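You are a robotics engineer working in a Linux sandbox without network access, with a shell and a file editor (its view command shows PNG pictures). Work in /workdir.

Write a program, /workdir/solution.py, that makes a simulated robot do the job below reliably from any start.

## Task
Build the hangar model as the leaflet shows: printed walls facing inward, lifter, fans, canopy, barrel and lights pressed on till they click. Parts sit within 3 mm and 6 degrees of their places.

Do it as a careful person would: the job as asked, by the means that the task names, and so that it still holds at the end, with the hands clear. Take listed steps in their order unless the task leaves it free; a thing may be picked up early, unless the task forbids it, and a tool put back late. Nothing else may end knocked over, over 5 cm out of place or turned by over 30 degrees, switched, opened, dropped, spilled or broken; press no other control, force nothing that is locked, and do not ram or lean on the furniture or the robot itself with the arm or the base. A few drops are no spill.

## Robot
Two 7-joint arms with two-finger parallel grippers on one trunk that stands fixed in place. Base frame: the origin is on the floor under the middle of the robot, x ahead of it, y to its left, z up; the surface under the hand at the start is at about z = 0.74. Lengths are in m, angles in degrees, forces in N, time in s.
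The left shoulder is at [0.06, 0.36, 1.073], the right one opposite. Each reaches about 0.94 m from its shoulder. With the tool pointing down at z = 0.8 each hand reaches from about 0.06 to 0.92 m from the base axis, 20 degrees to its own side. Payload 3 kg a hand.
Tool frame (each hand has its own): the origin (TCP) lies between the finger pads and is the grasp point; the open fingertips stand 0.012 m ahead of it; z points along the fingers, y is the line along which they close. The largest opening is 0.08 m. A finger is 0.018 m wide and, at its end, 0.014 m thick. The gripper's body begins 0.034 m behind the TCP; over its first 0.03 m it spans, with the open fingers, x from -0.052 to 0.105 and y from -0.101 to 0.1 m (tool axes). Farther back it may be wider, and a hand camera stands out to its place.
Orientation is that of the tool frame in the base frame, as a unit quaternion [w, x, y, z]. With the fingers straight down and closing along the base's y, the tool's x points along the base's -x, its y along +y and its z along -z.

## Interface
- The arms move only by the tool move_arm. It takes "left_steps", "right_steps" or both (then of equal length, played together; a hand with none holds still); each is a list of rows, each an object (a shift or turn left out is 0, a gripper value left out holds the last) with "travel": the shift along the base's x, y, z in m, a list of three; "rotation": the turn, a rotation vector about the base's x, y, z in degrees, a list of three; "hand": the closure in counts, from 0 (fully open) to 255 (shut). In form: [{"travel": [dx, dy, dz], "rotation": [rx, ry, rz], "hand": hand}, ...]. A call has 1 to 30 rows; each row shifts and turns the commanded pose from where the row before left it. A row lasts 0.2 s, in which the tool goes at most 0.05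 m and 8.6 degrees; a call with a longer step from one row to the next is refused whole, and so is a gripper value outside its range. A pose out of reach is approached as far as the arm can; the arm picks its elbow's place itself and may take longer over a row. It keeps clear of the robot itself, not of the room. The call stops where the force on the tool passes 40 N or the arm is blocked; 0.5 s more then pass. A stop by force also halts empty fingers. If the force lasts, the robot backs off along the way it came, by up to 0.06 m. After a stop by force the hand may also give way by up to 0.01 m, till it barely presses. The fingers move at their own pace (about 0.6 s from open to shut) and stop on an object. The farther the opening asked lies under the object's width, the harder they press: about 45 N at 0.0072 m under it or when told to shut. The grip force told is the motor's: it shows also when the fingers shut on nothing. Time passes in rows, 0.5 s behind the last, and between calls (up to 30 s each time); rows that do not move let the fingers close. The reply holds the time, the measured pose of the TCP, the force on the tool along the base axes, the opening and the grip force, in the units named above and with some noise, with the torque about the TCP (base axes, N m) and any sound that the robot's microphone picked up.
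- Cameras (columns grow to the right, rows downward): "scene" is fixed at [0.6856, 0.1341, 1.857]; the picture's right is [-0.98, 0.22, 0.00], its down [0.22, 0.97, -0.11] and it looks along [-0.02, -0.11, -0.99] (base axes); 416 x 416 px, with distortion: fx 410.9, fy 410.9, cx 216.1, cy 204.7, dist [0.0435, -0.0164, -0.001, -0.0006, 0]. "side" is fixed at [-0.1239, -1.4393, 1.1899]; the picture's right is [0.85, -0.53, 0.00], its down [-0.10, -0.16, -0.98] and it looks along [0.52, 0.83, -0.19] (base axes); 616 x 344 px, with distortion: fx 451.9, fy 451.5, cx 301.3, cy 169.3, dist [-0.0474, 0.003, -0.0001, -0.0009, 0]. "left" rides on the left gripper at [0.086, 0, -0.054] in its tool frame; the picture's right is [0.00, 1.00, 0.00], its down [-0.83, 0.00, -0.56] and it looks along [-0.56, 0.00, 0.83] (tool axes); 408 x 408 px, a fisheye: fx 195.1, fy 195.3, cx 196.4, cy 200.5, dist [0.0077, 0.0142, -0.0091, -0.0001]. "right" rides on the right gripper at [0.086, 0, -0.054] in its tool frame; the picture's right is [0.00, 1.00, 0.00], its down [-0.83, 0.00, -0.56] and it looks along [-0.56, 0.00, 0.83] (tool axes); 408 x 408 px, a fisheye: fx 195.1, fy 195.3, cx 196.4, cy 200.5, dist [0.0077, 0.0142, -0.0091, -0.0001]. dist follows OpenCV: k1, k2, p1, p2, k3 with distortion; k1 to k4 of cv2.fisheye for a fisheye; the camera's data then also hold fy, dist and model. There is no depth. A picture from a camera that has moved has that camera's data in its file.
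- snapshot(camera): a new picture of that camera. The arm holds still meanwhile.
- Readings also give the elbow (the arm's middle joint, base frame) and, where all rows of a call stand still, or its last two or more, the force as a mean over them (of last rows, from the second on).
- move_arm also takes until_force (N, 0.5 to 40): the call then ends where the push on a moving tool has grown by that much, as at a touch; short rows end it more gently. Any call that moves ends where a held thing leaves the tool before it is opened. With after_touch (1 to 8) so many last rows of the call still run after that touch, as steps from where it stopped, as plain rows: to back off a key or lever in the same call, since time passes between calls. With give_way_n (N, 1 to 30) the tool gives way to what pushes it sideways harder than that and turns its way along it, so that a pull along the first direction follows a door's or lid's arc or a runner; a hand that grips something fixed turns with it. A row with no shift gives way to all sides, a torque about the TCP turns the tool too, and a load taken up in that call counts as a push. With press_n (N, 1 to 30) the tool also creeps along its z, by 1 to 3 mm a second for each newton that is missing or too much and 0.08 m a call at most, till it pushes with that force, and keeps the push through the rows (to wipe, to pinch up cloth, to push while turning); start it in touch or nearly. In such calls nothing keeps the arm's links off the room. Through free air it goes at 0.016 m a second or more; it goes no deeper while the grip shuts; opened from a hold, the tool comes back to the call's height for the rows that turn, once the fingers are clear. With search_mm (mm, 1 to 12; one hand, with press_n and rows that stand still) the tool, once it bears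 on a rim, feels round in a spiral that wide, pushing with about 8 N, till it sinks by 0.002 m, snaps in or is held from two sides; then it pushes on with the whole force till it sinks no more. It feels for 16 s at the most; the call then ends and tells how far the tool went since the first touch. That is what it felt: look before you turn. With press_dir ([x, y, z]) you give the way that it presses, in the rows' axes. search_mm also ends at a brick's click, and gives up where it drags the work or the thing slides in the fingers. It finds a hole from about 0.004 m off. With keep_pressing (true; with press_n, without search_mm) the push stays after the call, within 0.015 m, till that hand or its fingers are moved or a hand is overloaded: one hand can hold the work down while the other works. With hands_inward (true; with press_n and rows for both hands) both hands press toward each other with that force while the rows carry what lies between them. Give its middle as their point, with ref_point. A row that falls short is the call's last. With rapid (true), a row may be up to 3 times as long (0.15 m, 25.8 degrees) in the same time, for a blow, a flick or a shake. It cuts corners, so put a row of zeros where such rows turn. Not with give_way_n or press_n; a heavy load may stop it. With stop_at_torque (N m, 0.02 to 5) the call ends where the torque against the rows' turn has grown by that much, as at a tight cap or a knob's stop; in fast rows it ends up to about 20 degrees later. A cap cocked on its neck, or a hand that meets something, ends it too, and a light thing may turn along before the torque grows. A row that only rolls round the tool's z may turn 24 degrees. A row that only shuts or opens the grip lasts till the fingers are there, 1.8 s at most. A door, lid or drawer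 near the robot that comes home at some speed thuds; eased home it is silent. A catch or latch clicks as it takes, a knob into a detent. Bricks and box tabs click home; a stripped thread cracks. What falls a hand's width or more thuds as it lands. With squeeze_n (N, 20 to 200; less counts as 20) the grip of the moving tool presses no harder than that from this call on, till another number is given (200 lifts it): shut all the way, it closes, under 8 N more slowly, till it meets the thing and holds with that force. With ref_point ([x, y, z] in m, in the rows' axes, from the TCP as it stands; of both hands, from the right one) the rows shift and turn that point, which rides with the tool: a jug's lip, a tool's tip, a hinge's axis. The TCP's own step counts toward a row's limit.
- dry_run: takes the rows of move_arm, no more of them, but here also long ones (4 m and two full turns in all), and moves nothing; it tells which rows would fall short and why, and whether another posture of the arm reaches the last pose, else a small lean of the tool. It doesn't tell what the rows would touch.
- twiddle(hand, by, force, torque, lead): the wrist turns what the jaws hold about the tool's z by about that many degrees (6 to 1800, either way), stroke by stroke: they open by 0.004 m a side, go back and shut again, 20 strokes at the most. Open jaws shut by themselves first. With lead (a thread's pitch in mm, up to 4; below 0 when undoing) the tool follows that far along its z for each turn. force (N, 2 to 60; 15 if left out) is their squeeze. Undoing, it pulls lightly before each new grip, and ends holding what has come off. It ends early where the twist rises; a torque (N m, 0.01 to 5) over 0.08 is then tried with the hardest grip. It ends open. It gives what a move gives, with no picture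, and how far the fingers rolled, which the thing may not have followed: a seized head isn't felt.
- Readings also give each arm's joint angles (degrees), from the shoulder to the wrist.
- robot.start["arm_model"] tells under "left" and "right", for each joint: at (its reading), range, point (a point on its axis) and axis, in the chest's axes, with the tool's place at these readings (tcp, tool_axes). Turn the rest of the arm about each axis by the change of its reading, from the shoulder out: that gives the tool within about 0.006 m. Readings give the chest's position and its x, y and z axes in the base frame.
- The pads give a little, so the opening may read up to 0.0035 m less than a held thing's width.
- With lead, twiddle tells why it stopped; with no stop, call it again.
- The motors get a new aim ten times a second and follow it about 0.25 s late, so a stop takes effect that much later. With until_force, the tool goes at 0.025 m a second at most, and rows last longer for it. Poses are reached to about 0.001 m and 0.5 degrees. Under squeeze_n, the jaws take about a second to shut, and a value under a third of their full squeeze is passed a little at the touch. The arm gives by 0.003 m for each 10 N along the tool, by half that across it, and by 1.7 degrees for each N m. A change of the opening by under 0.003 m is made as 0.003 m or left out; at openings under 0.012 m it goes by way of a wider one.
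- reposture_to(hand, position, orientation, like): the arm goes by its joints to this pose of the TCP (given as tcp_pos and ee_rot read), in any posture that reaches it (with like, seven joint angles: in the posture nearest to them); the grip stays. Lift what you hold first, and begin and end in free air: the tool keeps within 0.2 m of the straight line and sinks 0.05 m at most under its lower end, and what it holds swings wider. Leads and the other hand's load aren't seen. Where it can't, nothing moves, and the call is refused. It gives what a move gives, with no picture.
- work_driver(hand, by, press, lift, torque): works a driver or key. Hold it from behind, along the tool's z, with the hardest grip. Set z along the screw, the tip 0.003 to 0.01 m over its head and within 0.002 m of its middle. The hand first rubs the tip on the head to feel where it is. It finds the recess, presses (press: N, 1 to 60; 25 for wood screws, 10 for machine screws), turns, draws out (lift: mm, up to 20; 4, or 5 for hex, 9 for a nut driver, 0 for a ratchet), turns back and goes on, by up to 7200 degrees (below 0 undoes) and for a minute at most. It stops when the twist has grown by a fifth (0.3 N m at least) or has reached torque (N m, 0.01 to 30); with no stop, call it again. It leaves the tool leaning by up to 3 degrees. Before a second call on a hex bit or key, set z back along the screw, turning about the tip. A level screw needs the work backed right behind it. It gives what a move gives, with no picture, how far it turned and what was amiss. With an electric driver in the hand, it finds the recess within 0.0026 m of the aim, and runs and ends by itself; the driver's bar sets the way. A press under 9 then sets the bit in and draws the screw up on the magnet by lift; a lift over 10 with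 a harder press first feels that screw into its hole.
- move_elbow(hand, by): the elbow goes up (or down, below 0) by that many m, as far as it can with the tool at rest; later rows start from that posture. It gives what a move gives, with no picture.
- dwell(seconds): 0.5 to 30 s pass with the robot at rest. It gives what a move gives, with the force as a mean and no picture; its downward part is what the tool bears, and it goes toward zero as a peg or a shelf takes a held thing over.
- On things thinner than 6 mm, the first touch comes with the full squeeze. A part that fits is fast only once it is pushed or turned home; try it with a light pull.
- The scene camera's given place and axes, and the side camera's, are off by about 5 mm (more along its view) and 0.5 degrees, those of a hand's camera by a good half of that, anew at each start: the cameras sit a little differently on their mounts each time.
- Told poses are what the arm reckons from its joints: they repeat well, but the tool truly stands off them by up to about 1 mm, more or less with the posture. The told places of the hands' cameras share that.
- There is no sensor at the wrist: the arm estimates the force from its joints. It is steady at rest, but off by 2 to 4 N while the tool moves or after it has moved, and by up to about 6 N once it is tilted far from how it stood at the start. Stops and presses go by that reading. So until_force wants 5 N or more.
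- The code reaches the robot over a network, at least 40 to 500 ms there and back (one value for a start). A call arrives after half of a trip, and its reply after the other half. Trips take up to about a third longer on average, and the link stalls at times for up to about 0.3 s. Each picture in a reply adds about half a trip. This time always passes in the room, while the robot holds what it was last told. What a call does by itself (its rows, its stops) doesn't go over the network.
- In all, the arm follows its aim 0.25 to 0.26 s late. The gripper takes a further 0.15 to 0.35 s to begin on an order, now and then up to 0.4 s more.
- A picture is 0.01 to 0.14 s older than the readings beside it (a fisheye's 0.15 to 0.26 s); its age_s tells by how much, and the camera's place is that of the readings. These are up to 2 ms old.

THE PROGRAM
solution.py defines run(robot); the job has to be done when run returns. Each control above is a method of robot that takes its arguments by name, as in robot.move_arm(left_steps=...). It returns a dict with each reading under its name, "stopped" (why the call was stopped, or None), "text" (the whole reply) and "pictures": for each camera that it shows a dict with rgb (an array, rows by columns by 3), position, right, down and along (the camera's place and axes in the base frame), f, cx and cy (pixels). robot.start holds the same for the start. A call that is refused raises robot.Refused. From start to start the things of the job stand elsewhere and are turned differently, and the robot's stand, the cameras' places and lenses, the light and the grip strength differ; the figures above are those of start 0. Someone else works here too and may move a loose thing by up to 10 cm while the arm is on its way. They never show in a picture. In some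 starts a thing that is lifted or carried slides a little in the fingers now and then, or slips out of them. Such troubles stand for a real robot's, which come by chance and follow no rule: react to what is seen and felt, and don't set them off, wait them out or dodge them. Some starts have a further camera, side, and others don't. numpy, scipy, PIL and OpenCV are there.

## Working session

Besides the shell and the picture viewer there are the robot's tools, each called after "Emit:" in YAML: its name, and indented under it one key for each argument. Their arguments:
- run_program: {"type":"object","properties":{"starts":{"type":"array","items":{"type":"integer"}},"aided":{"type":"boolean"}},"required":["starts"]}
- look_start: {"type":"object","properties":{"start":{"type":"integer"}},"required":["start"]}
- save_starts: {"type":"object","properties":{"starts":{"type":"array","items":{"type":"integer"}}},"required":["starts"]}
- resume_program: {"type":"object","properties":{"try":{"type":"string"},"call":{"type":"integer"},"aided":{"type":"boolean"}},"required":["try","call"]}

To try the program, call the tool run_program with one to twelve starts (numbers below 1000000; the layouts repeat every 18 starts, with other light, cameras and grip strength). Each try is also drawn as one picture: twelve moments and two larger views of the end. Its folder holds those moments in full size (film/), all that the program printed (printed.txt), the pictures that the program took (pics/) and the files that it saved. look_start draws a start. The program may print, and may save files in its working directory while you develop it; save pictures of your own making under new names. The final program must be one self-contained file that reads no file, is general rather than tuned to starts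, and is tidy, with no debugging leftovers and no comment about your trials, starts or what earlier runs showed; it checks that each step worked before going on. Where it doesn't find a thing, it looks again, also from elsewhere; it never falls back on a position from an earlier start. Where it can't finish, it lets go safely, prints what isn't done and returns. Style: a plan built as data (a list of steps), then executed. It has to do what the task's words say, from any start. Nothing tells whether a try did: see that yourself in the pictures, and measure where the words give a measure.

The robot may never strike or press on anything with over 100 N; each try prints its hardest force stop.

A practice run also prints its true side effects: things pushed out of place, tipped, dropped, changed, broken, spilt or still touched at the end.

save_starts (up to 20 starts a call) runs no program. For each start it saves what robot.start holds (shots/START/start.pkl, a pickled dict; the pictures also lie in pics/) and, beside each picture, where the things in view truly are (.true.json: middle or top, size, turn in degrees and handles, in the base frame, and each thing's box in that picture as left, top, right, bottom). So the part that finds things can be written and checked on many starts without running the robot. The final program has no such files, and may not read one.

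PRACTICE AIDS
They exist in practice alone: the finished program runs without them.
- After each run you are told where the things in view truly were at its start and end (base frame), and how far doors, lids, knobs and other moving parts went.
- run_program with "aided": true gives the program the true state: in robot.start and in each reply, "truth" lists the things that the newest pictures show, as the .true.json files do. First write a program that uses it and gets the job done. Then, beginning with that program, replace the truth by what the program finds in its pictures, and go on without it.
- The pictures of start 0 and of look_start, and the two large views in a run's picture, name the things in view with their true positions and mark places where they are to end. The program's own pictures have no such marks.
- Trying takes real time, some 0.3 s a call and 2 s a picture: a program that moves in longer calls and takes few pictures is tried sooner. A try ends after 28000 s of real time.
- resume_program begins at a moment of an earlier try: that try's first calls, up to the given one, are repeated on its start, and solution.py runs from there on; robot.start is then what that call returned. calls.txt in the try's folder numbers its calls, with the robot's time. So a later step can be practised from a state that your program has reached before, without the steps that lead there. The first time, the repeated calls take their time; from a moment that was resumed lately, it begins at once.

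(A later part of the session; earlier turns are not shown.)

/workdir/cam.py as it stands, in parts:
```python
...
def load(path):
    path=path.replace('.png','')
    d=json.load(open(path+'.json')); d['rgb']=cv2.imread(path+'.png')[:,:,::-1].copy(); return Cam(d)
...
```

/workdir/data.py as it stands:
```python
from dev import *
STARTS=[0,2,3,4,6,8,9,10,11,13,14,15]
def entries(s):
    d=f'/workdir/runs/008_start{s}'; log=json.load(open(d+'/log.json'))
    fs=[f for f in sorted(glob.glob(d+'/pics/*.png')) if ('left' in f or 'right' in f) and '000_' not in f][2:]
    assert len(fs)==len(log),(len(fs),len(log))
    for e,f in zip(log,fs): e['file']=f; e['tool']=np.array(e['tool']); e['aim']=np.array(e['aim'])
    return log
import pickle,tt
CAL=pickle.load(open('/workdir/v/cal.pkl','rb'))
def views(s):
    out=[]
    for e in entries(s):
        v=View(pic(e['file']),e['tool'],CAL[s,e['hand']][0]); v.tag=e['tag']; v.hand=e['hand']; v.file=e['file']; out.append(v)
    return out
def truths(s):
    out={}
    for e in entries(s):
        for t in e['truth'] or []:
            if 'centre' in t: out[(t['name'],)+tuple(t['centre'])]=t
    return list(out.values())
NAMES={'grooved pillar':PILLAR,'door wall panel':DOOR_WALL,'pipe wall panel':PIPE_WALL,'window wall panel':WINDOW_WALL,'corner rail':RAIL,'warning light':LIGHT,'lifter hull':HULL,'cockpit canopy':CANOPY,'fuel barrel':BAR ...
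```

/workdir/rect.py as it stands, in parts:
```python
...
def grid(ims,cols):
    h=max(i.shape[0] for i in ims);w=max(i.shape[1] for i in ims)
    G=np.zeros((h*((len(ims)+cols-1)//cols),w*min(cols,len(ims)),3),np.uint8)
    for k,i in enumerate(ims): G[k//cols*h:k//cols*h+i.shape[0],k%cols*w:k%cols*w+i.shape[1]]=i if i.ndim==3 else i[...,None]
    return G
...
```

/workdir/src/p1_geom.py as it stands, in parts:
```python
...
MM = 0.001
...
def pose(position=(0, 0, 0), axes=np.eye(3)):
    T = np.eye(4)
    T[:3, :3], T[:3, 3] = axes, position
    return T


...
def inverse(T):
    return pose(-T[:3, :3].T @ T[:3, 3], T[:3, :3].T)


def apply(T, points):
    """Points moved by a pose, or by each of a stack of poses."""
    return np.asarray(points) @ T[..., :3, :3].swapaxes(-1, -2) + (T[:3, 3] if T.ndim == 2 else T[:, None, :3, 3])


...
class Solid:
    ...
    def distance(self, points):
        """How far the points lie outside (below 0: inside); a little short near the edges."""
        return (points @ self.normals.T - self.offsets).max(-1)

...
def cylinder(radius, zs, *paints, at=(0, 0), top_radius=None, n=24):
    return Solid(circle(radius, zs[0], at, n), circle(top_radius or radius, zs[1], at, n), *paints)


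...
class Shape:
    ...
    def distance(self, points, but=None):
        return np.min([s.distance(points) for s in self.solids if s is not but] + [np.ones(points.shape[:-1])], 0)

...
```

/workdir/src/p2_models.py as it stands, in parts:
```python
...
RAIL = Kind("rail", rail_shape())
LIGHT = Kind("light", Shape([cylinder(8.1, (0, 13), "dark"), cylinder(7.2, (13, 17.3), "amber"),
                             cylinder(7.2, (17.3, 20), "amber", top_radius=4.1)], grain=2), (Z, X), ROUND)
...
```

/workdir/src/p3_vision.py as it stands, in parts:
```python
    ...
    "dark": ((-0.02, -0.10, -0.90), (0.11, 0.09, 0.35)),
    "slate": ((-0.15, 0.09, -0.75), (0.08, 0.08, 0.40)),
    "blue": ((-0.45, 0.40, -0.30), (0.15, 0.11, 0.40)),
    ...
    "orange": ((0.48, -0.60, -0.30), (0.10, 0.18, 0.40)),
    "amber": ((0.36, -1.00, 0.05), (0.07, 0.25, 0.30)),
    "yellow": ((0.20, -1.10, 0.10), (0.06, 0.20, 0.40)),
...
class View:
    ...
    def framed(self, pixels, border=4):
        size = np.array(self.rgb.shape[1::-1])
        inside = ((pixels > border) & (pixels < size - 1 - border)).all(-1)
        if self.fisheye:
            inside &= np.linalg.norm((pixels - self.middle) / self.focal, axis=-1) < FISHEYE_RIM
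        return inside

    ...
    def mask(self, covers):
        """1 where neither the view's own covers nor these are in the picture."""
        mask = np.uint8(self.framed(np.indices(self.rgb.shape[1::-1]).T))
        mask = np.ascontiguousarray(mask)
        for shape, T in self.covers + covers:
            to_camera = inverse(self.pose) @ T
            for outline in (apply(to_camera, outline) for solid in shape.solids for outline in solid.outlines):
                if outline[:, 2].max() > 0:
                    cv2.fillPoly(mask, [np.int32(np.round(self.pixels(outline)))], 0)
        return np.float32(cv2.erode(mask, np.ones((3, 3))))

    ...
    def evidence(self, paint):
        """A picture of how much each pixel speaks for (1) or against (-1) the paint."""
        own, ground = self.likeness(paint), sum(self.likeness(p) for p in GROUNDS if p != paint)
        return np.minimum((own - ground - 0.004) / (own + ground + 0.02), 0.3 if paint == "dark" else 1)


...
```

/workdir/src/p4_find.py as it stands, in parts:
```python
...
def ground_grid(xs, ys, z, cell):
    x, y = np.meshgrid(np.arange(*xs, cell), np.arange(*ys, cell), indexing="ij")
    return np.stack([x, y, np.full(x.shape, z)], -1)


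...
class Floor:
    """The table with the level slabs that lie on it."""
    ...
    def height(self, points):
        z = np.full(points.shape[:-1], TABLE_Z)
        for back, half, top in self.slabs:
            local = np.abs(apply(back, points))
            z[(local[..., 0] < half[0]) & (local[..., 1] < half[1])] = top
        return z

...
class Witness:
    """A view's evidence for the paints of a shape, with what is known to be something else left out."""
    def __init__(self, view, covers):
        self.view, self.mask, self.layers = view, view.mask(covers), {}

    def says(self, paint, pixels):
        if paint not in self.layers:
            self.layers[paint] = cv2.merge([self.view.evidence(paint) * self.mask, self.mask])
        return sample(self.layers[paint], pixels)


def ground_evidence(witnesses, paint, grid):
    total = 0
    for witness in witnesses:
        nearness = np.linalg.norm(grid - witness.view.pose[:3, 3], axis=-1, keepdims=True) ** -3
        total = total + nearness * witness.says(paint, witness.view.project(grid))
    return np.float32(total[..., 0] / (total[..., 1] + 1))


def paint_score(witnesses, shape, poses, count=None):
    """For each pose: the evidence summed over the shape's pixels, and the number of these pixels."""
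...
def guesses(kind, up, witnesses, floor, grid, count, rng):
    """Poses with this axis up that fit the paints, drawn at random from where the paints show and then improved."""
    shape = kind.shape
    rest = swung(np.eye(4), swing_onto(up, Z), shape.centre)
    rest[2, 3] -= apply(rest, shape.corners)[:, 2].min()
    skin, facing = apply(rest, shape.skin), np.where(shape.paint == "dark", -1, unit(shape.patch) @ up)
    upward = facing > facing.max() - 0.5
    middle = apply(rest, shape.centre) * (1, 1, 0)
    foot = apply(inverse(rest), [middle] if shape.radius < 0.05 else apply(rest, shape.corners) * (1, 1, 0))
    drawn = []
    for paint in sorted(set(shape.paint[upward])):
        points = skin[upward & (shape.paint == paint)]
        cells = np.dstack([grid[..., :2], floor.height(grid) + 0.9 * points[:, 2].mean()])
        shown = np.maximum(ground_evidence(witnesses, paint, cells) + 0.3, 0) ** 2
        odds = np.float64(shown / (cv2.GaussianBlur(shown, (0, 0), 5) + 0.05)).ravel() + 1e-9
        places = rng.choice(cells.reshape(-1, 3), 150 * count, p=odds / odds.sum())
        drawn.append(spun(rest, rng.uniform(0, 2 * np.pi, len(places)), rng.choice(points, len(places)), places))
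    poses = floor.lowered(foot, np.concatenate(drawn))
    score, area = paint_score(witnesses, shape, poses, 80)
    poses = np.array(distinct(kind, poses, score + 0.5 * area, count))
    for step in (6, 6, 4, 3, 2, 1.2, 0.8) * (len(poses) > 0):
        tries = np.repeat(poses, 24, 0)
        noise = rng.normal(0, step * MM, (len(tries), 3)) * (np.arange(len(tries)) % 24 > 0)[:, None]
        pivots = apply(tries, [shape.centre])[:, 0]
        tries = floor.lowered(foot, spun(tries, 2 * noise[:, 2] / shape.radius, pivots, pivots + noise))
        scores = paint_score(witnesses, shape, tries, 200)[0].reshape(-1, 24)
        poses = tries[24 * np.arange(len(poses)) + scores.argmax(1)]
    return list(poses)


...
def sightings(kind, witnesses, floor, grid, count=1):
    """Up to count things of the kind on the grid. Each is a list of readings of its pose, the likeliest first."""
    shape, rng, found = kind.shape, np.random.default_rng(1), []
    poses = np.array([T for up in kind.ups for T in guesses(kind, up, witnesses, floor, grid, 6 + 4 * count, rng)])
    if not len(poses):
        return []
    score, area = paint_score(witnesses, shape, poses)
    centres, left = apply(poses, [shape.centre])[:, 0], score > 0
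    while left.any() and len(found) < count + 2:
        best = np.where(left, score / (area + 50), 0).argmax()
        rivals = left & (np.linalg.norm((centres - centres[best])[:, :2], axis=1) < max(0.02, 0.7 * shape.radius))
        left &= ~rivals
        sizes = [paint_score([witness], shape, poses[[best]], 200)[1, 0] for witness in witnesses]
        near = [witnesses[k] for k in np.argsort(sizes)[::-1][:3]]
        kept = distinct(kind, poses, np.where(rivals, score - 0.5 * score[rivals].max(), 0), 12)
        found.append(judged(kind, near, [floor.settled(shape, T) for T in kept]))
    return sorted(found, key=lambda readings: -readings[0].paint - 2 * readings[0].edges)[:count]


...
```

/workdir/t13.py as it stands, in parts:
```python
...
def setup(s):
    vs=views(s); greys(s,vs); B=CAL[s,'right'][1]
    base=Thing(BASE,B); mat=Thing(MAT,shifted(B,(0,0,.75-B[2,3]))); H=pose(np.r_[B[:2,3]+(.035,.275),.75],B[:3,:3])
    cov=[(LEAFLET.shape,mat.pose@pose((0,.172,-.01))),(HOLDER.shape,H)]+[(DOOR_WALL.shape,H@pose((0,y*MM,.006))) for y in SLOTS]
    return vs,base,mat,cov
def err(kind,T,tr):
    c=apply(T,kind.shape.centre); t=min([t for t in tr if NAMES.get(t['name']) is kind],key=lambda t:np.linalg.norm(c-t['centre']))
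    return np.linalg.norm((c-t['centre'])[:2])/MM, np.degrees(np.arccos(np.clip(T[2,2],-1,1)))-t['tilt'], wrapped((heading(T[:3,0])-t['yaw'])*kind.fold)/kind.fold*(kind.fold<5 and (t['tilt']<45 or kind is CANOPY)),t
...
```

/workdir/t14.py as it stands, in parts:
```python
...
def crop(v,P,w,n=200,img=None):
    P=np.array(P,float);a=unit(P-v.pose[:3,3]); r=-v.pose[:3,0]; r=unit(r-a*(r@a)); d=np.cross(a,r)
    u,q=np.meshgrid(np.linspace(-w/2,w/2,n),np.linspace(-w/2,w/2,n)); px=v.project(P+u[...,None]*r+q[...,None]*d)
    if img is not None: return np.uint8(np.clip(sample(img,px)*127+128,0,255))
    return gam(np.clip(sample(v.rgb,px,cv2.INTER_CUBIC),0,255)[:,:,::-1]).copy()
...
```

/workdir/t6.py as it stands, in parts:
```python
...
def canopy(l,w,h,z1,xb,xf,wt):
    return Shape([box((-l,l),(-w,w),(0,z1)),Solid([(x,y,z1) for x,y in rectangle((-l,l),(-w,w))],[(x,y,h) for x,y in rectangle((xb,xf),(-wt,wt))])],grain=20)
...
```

```bash
cd /workdir; python3 - <<'E'
s=open('/workdir/src/p4_find.py').read()
s=s.replace("rng.choice(cells.reshape(-1, 3), 150 * count, p","rng.choice(cells.reshape(-1, 3), count * int(100 + 5 * shape.radius / MM), p")
open('/workdir/src/p4_find.py','w').write(s)
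s=open('/workdir/src/p3_vision.py').read()
s=s.replace("(own - ground - 0.004) / (own + ground + 0.02)","(own - ground) / (own + ground + 0.03)")
open('/workdir/src/p3_vision.py','w').write(s)
E
cat > t15.py <<'E'
from t14 import *
ims=[]
for s,kind,pick in ((10,CANOPY,0),(10,LIGHT,0),(4,LIGHT,0),(4,FAN,0),(2,FAN,0),(2,FAN,1),(8,FAN,0)):
    vs,base,mat,cov=setup(s); t=sorted([t for t in truths(s) if NAMES.get(t['name']) is kind],key=lambda t:t['centre'][2]-t['tilt'])[pick]; fl=Floor([mat,base]); bx,by=base.pose[:2,3]
    sv=[v for v in vs if v.tag=='survey']; c=t['centre']; g=ground_grid((c[0]-.03,c[0]+.03),(c[1]-.03,c[1]+.03),0,.004); cov.append(base.cover)
    Ws=[Witness(v,cov) for v in sv]
    F=sightings(kind,Ws,fl,g)
    if F:
        r=F[0][0]; print(s,kind.name,c,t['tilt'],np.round(err(kind,r.pose,[t])[:3]),round(r.paint,2),round(r.edges,2),[paint_score([w],kind.shape,r.pose[None]).ravel().round().tolist() for w in Ws[2:]])
    else: print(s,kind.name,'none')
E
python3 t15.py; export OMP_NUM_THREADS=1 OPENBLAS_NUM_THREADS=1; (python3 t13.py 0 2 3 4 6 8 & python3 t13.py 9 10 11 13 14 15; wait) | python3 -c "
import sys
for l in sys.stdin: print(l.split()[:2],[x for x in l.strip().split(';') if '!!' in x or 'MISS' in x])"
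```

```text
10 canopy [0.625, -0.507, 0.753] 90 [   1.   -0. -151.] 0.06 0.63 [[0.0, 0.0], [1.0, 40.0], [50.0, 157.0], [-30.0, 189.0], [0.0, 0.0], [3.0, 46.0]]
10 light none
4 light [0.643, -0.492, 0.748] 90 [1. 0. 0.] 0.03 0.69 [[0.0, 0.0], [1.0, 22.0], [2.0, 105.0], [4.0, 163.0], [0.0, 0.0], [2.0, 52.0]]
4 fan [0.569, -0.456, 0.75] 85 [1. 5. 0.] 0.74 0.61 [[0.0, 0.0], [5.0, 23.0], [97.0, 121.0], [101.0, 125.0], [0.0, 0.0], [48.0, 86.0]]
2 fan [0.644, -0.201, 0.756] 0 [ 1.  0. -0.] 0.33 0.57 [[23.0, 78.0], [19.0, 67.0], [38.0, 105.0], [55.0, 146.0], [60.0, 220.0], [56.0, 150.0]]
2 fan [0.641, -0.432, 0.756] 0 [1. 0. 0.] 0.29 0.54 [[0.0, 0.0], [-2.0, 32.0], [63.0, 156.0], [47.0, 220.0], [0.0, 0.0], [24.0, 82.0]]
8 fan [0.824, -0.341, 0.746] 0 [ 4.  0. -0.] 0.11 0.37 [[1.0, 41.0], [0.0, 0.0], [-11.0, 66.0], [41.0, 159.0], [9.0, 121.0], [-11.0, 57.0]]
['9', '15s'] []
['0', '15s'] []
['2', '15s'] [' bar .84/.89 !![0mm t-43(111) y-0]', ' fan .32/.25 !![409mm t90(0) y-0]']
['10', '16s'] [' can .23/.37 !![792mm t-0(90) y-116]', ' lig .14/.31 !![763mm t180(0) y-0]']
['11', '15s'] []
['3', '15s'] [' bar .66/.72 !![0mm t-180(180) y-0]', ' fan .30/.26 !![436mm t90(0) y-0]']
['13', '15s'] [' fan .34/.24 !![450mm t90(0) y-0]']
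['4', '15s'] [' lig .19/.46 !![82mm t-90(90) y0]', ' fan .29/.25 !![480mm t5(85) y0]']
['6', '16s'] [' fan .31/.24 !![333mm t90(0) y-0]']
['14', '16s'] []
['15', '15s'] [' bar .80/.60 !![1mm t22(68) y-0]', ' can .46/.57 !![3mm t6(31) y101]', ' fan .31/.27 !![1021mm t90(0) y-0]', ' fan .32/.25 !![944mm t90(0) y-0]']
['8', '15s'] [' fan .29/.22 !![239mm t90(0) y-0]']
```

```bash
cd /workdir; cat > t16.py <<'E'
from t14 import *
ims=[]
for s in (15,10):
    vs,base,mat,cov=setup(s); fl=Floor([mat,base]); bx,by=base.pose[:2,3]
    sv=[v for v in vs if v.tag=='survey']; g=ground_grid((bx-.3,bx+.37),(by-.62,by+.62),0,.0025); cov.append(base.cover); g[...,2]=fl.height(g)+.012
    Ws=[Witness(v,cov) for v in sv]
    for p in ('orange','pale','amber'):
        im=np.uint8(np.clip(ground_evidence(Ws,p,g)*127+128,0,255))[::-1,::-1].copy(); cv2.putText(im,f'{s} {p}',(3,260),0,.5,255); ims.append(im)
cv2.imwrite('v/a.png',grid(ims,3))
E
python3 t16.py
```

```text
(no output)
```

View /workdir/v/a.png

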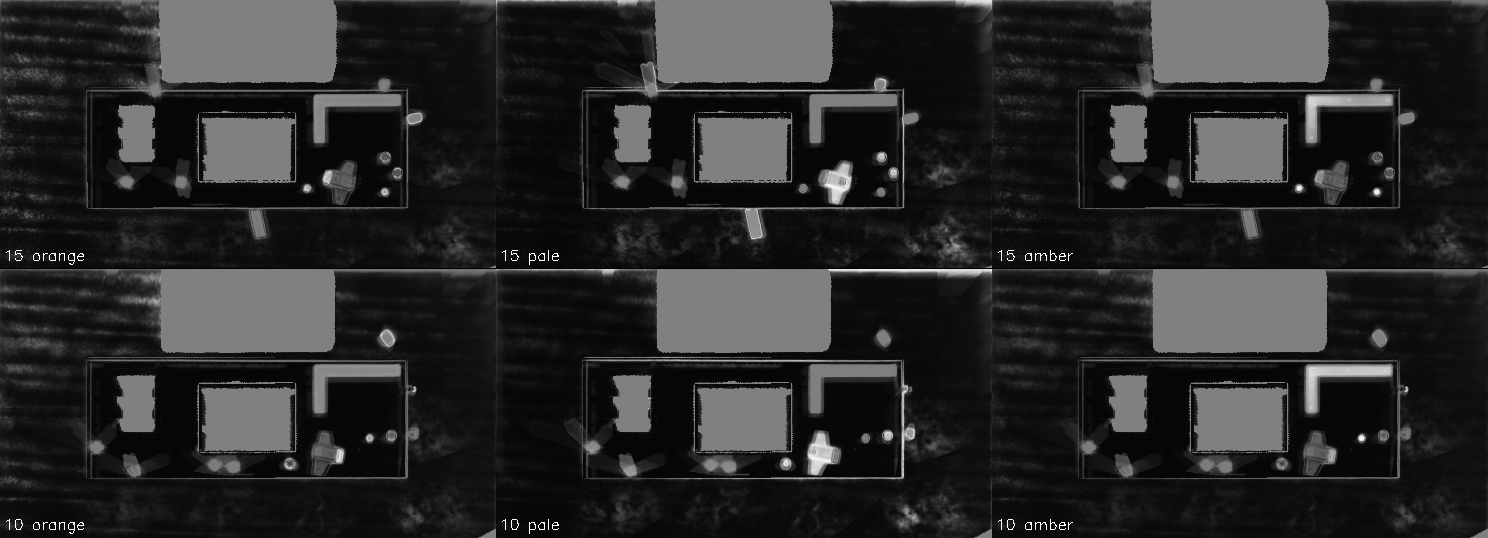

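```bash
cd /workdir; python3 - <<'E'
s=open('/workdir/src/p3_vision.py').read()
s=s.replace('''    "slate":''','''    "iron": ((0.00, -0.11, -0.65), (0.09, 0.08, 0.35)),
    "slate":''')
s=s.replace("cv2.erode(mask, np.ones((3, 3)))","cv2.erode(mask, np.ones((5, 5)))")
s=s.replace('''        mask = np.uint8(self.framed(np.indices(self.rgb.shape[1::-1]).T))
        mask = np.ascontiguousarray(mask)
''','''        mask = np.uint8(self.framed(np.indices(self.rgb.shape[1::-1]).T)).copy()
''')
s=s.replace('"amber": ((0.36, -1.00, 0.05), (0.07, 0.25, 0.30))','"amber": ((0.36, -0.90, 0.10), (0.08, 0.27, 0.30))')
open('/workdir/src/p3_vision.py','w').write(s)
s=open('/workdir/src/p2_models.py').read()
s=s.replace('cylinder(8.1, (0, 13), "dark")','cylinder(8.1, (0, 13), "iron")')
open('/workdir/src/p2_models.py','w').write(s)
s=open('/workdir/src/p4_find.py').read()
s=s.replace('''        self.view, self.mask, self.layers = view, view.mask(covers), {}
''','''        self.view, self.covers, self.mask, self.layers = view, covers, view.mask(covers), {}
        self.weight = 0.6 * self.mask + 0.4 * view.mask([])
''').replace("self.view.evidence(paint) * self.mask, self.mask])","self.view.evidence(paint) * self.mask, self.weight])")
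s=s.replace('''    centres, left = apply(poses, [shape.centre])[:, 0], score > 0
''','''    centres, left = apply(poses, [shape.centre])[:, 0], score > 0
    for other, T in witnesses[0].covers:
        left &= other.distance(apply(inverse(T) @ poses, shape.skin[::8])).min(1) > -3 * MM
''')
open('/workdir/src/p4_find.py','w').write(s)
E
cat > d13.sh <<'E'
export OMP_NUM_THREADS=1 OPENBLAS_NUM_THREADS=1; (python3 t13.py 0 2 3 4 6 8 & python3 t13.py 9 10 11 13 14 15; wait) | tee v/d13.txt | python3 -c "
import sys
for l in sys.stdin: print(l.split()[:2],[x for x in l.strip().split(';') if '!!' in x or 'MISS' in x])"
E
sh d13.sh
```

```text
['9', '15s'] []
['0', '16s'] [' pillar MISSING']
['2', '15s'] [' bar .84/.89 !![0mm t-43(111) y0]']
['10', '16s'] [' can .16/.42 !![458mm t0(90) y37]', ' pillar MISSING', ' lig .01/.55 !![211mm t90(0) y-0]', ' fan .00/.31 !![56mm t0(0) y-0]']
['3', '14s'] [' bar .66/.72 !![0mm t-180(180) y-0]']
['11', '15s'] []
['4', '15s'] []
['13', '15s'] []
['6', '15s'] []
['14', '16s'] []
['8', '14s'] [' fan .08/.37 !![5mm t0(0) y-0]']
['15', '14s'] [' bar .80/.59 !![1mm t22(68) y-0]', ' can .46/.58 !![3mm t7(31) y98]']
```

```bash
cd /workdir
cat runs/007_start1/printed.txt | grep -i -E "stopped|went|snap|command" | cut -c1-420 | awk 'NR%4==1' | tail -8; python3 - <<'E'
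import pickle
d=pickle.load(open('/workdir/shots/0/start.pkl','rb')); print(list(d.keys()), list(d['pictures'].keys()), list(d['pictures']['left'].keys()))
E
```

```text
touch [0.1 0.  9.6] z 0.7996 F [-1.3, 0.5, 1.0] dt 1.8 {'stopped': "stopped in row 5 (right hand): the force on the tool changed by as much as was asked; the commanded pose now lies on the row's line, as far along as the tool got", 'stopped in row 5 (right hand)': "the force on the tool changed by as much as was asked; the commanded pose now lies on the row's line, as far along as the tool got"}
['stopped', 'text', 'clock', 'left_tcp_pos', 'left_ee_rot', 'left_ft_force', 'left_moment', 'left_opening', 'left_gripper_force', 'left_joint angles', 'left_elbow', 'right_tcp_pos', 'right_ee_rot', 'right_ft_force', 'right_moment', 'right_opening', 'right_gripper_force', 'right_joint angles', 'right_elbow', 'chest position', 'chest axes', 'pictures', 'arm_model'] ['scene', 'right', 'left', 'side'] ['position', 'right', 'down', 'along', 'f', 'cx', 'cy', 'fy', 'dist', 'model', 'age_s', 'rgb']
```

```bash
cd /workdir; grep -v "^touch" runs/007_start1/printed.txt | cut -c1-520 | tail -14
```

```text
s 1 0 [ 0.3 -0.1  4.6] z 0.7971 F [-0.4, -2.7, -1.7] dt 2.2 
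s 1 0.75 [-0.1 -0.6  4.6] z 0.7971 F [0.6, -2.0, 0.1] dt 2.4 
s 1 1.5 [-0.1  0.9  7.1] z 0.7996 F [-0.7, 0.8, 0.4] dt 2.0 
s 1 2.25 [ 0.1 -0.8  6.7] z 0.7992 F [-0.9, -1.4, -1.5] dt 2.0 
s 1 3 [0.  0.6 7.3] z 0.7998 F [-1.9, -1.6, -0.6] dt 1.9 
TRUTH [([0.682, -0.037, 0.79], -95.0, 2, [0.774, 0.805]), ([0.663, -0.09, 0.802], -90.0, 0, [0.75, 0.855])]
find [ 0.  -2.2 -4.7] z 0.7949 F [0.2, -3.9, 0.4] dt 7.1 {'stopped': 'stopped in row 11 (right hand): it sank and bears again, or is held from two sides; the commanded pose is now the measured one', 'the right tool went since the first touch': [-0.0003, -0.0026, -0.0045], 'stopped in row 11 (right hand)': 'it sank and bears again, or is held from two sides; the commanded pose is now the measured one'}
TRUTH [([0.683, -0.04, 0.785], -95.0, 2, [0.77, 0.801]), ([0.663, -0.09, 0.802], -90.0, 0, [0.75, 0.855])]
press [ 0.8  0.  -4.2] z 0.7907 F [-11.6, -10.1, 29.7] dt 3.4 {'heard': 'snap'}
TRUTH [([0.683, -0.04, 0.781], -96.0, 2, [0.766, 0.797]), ([0.663, -0.09, 0.802], -90.0, 0, [0.75, 0.855])]
after [0.2 0.1 0. ] z 0.7907 F [-11.0, -9.9, 29.6] dt 2.1 {}
open [0.2 0.1 0.2] z 0.7909 F [1.2, -2.8, 0.8] dt 2.3 {}
up [ -0.5  -0.3 -15.6] z 0.8251 F [1.8, -2.4, -0.9] dt 2.0 {}
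TRUTH [([0.683, -0.04, 0.781], -96.0, 2, [0.766, 0.797]), ([0.663, -0.09, 0.802], -90.0, 0, [0.75, 0.855])]
```

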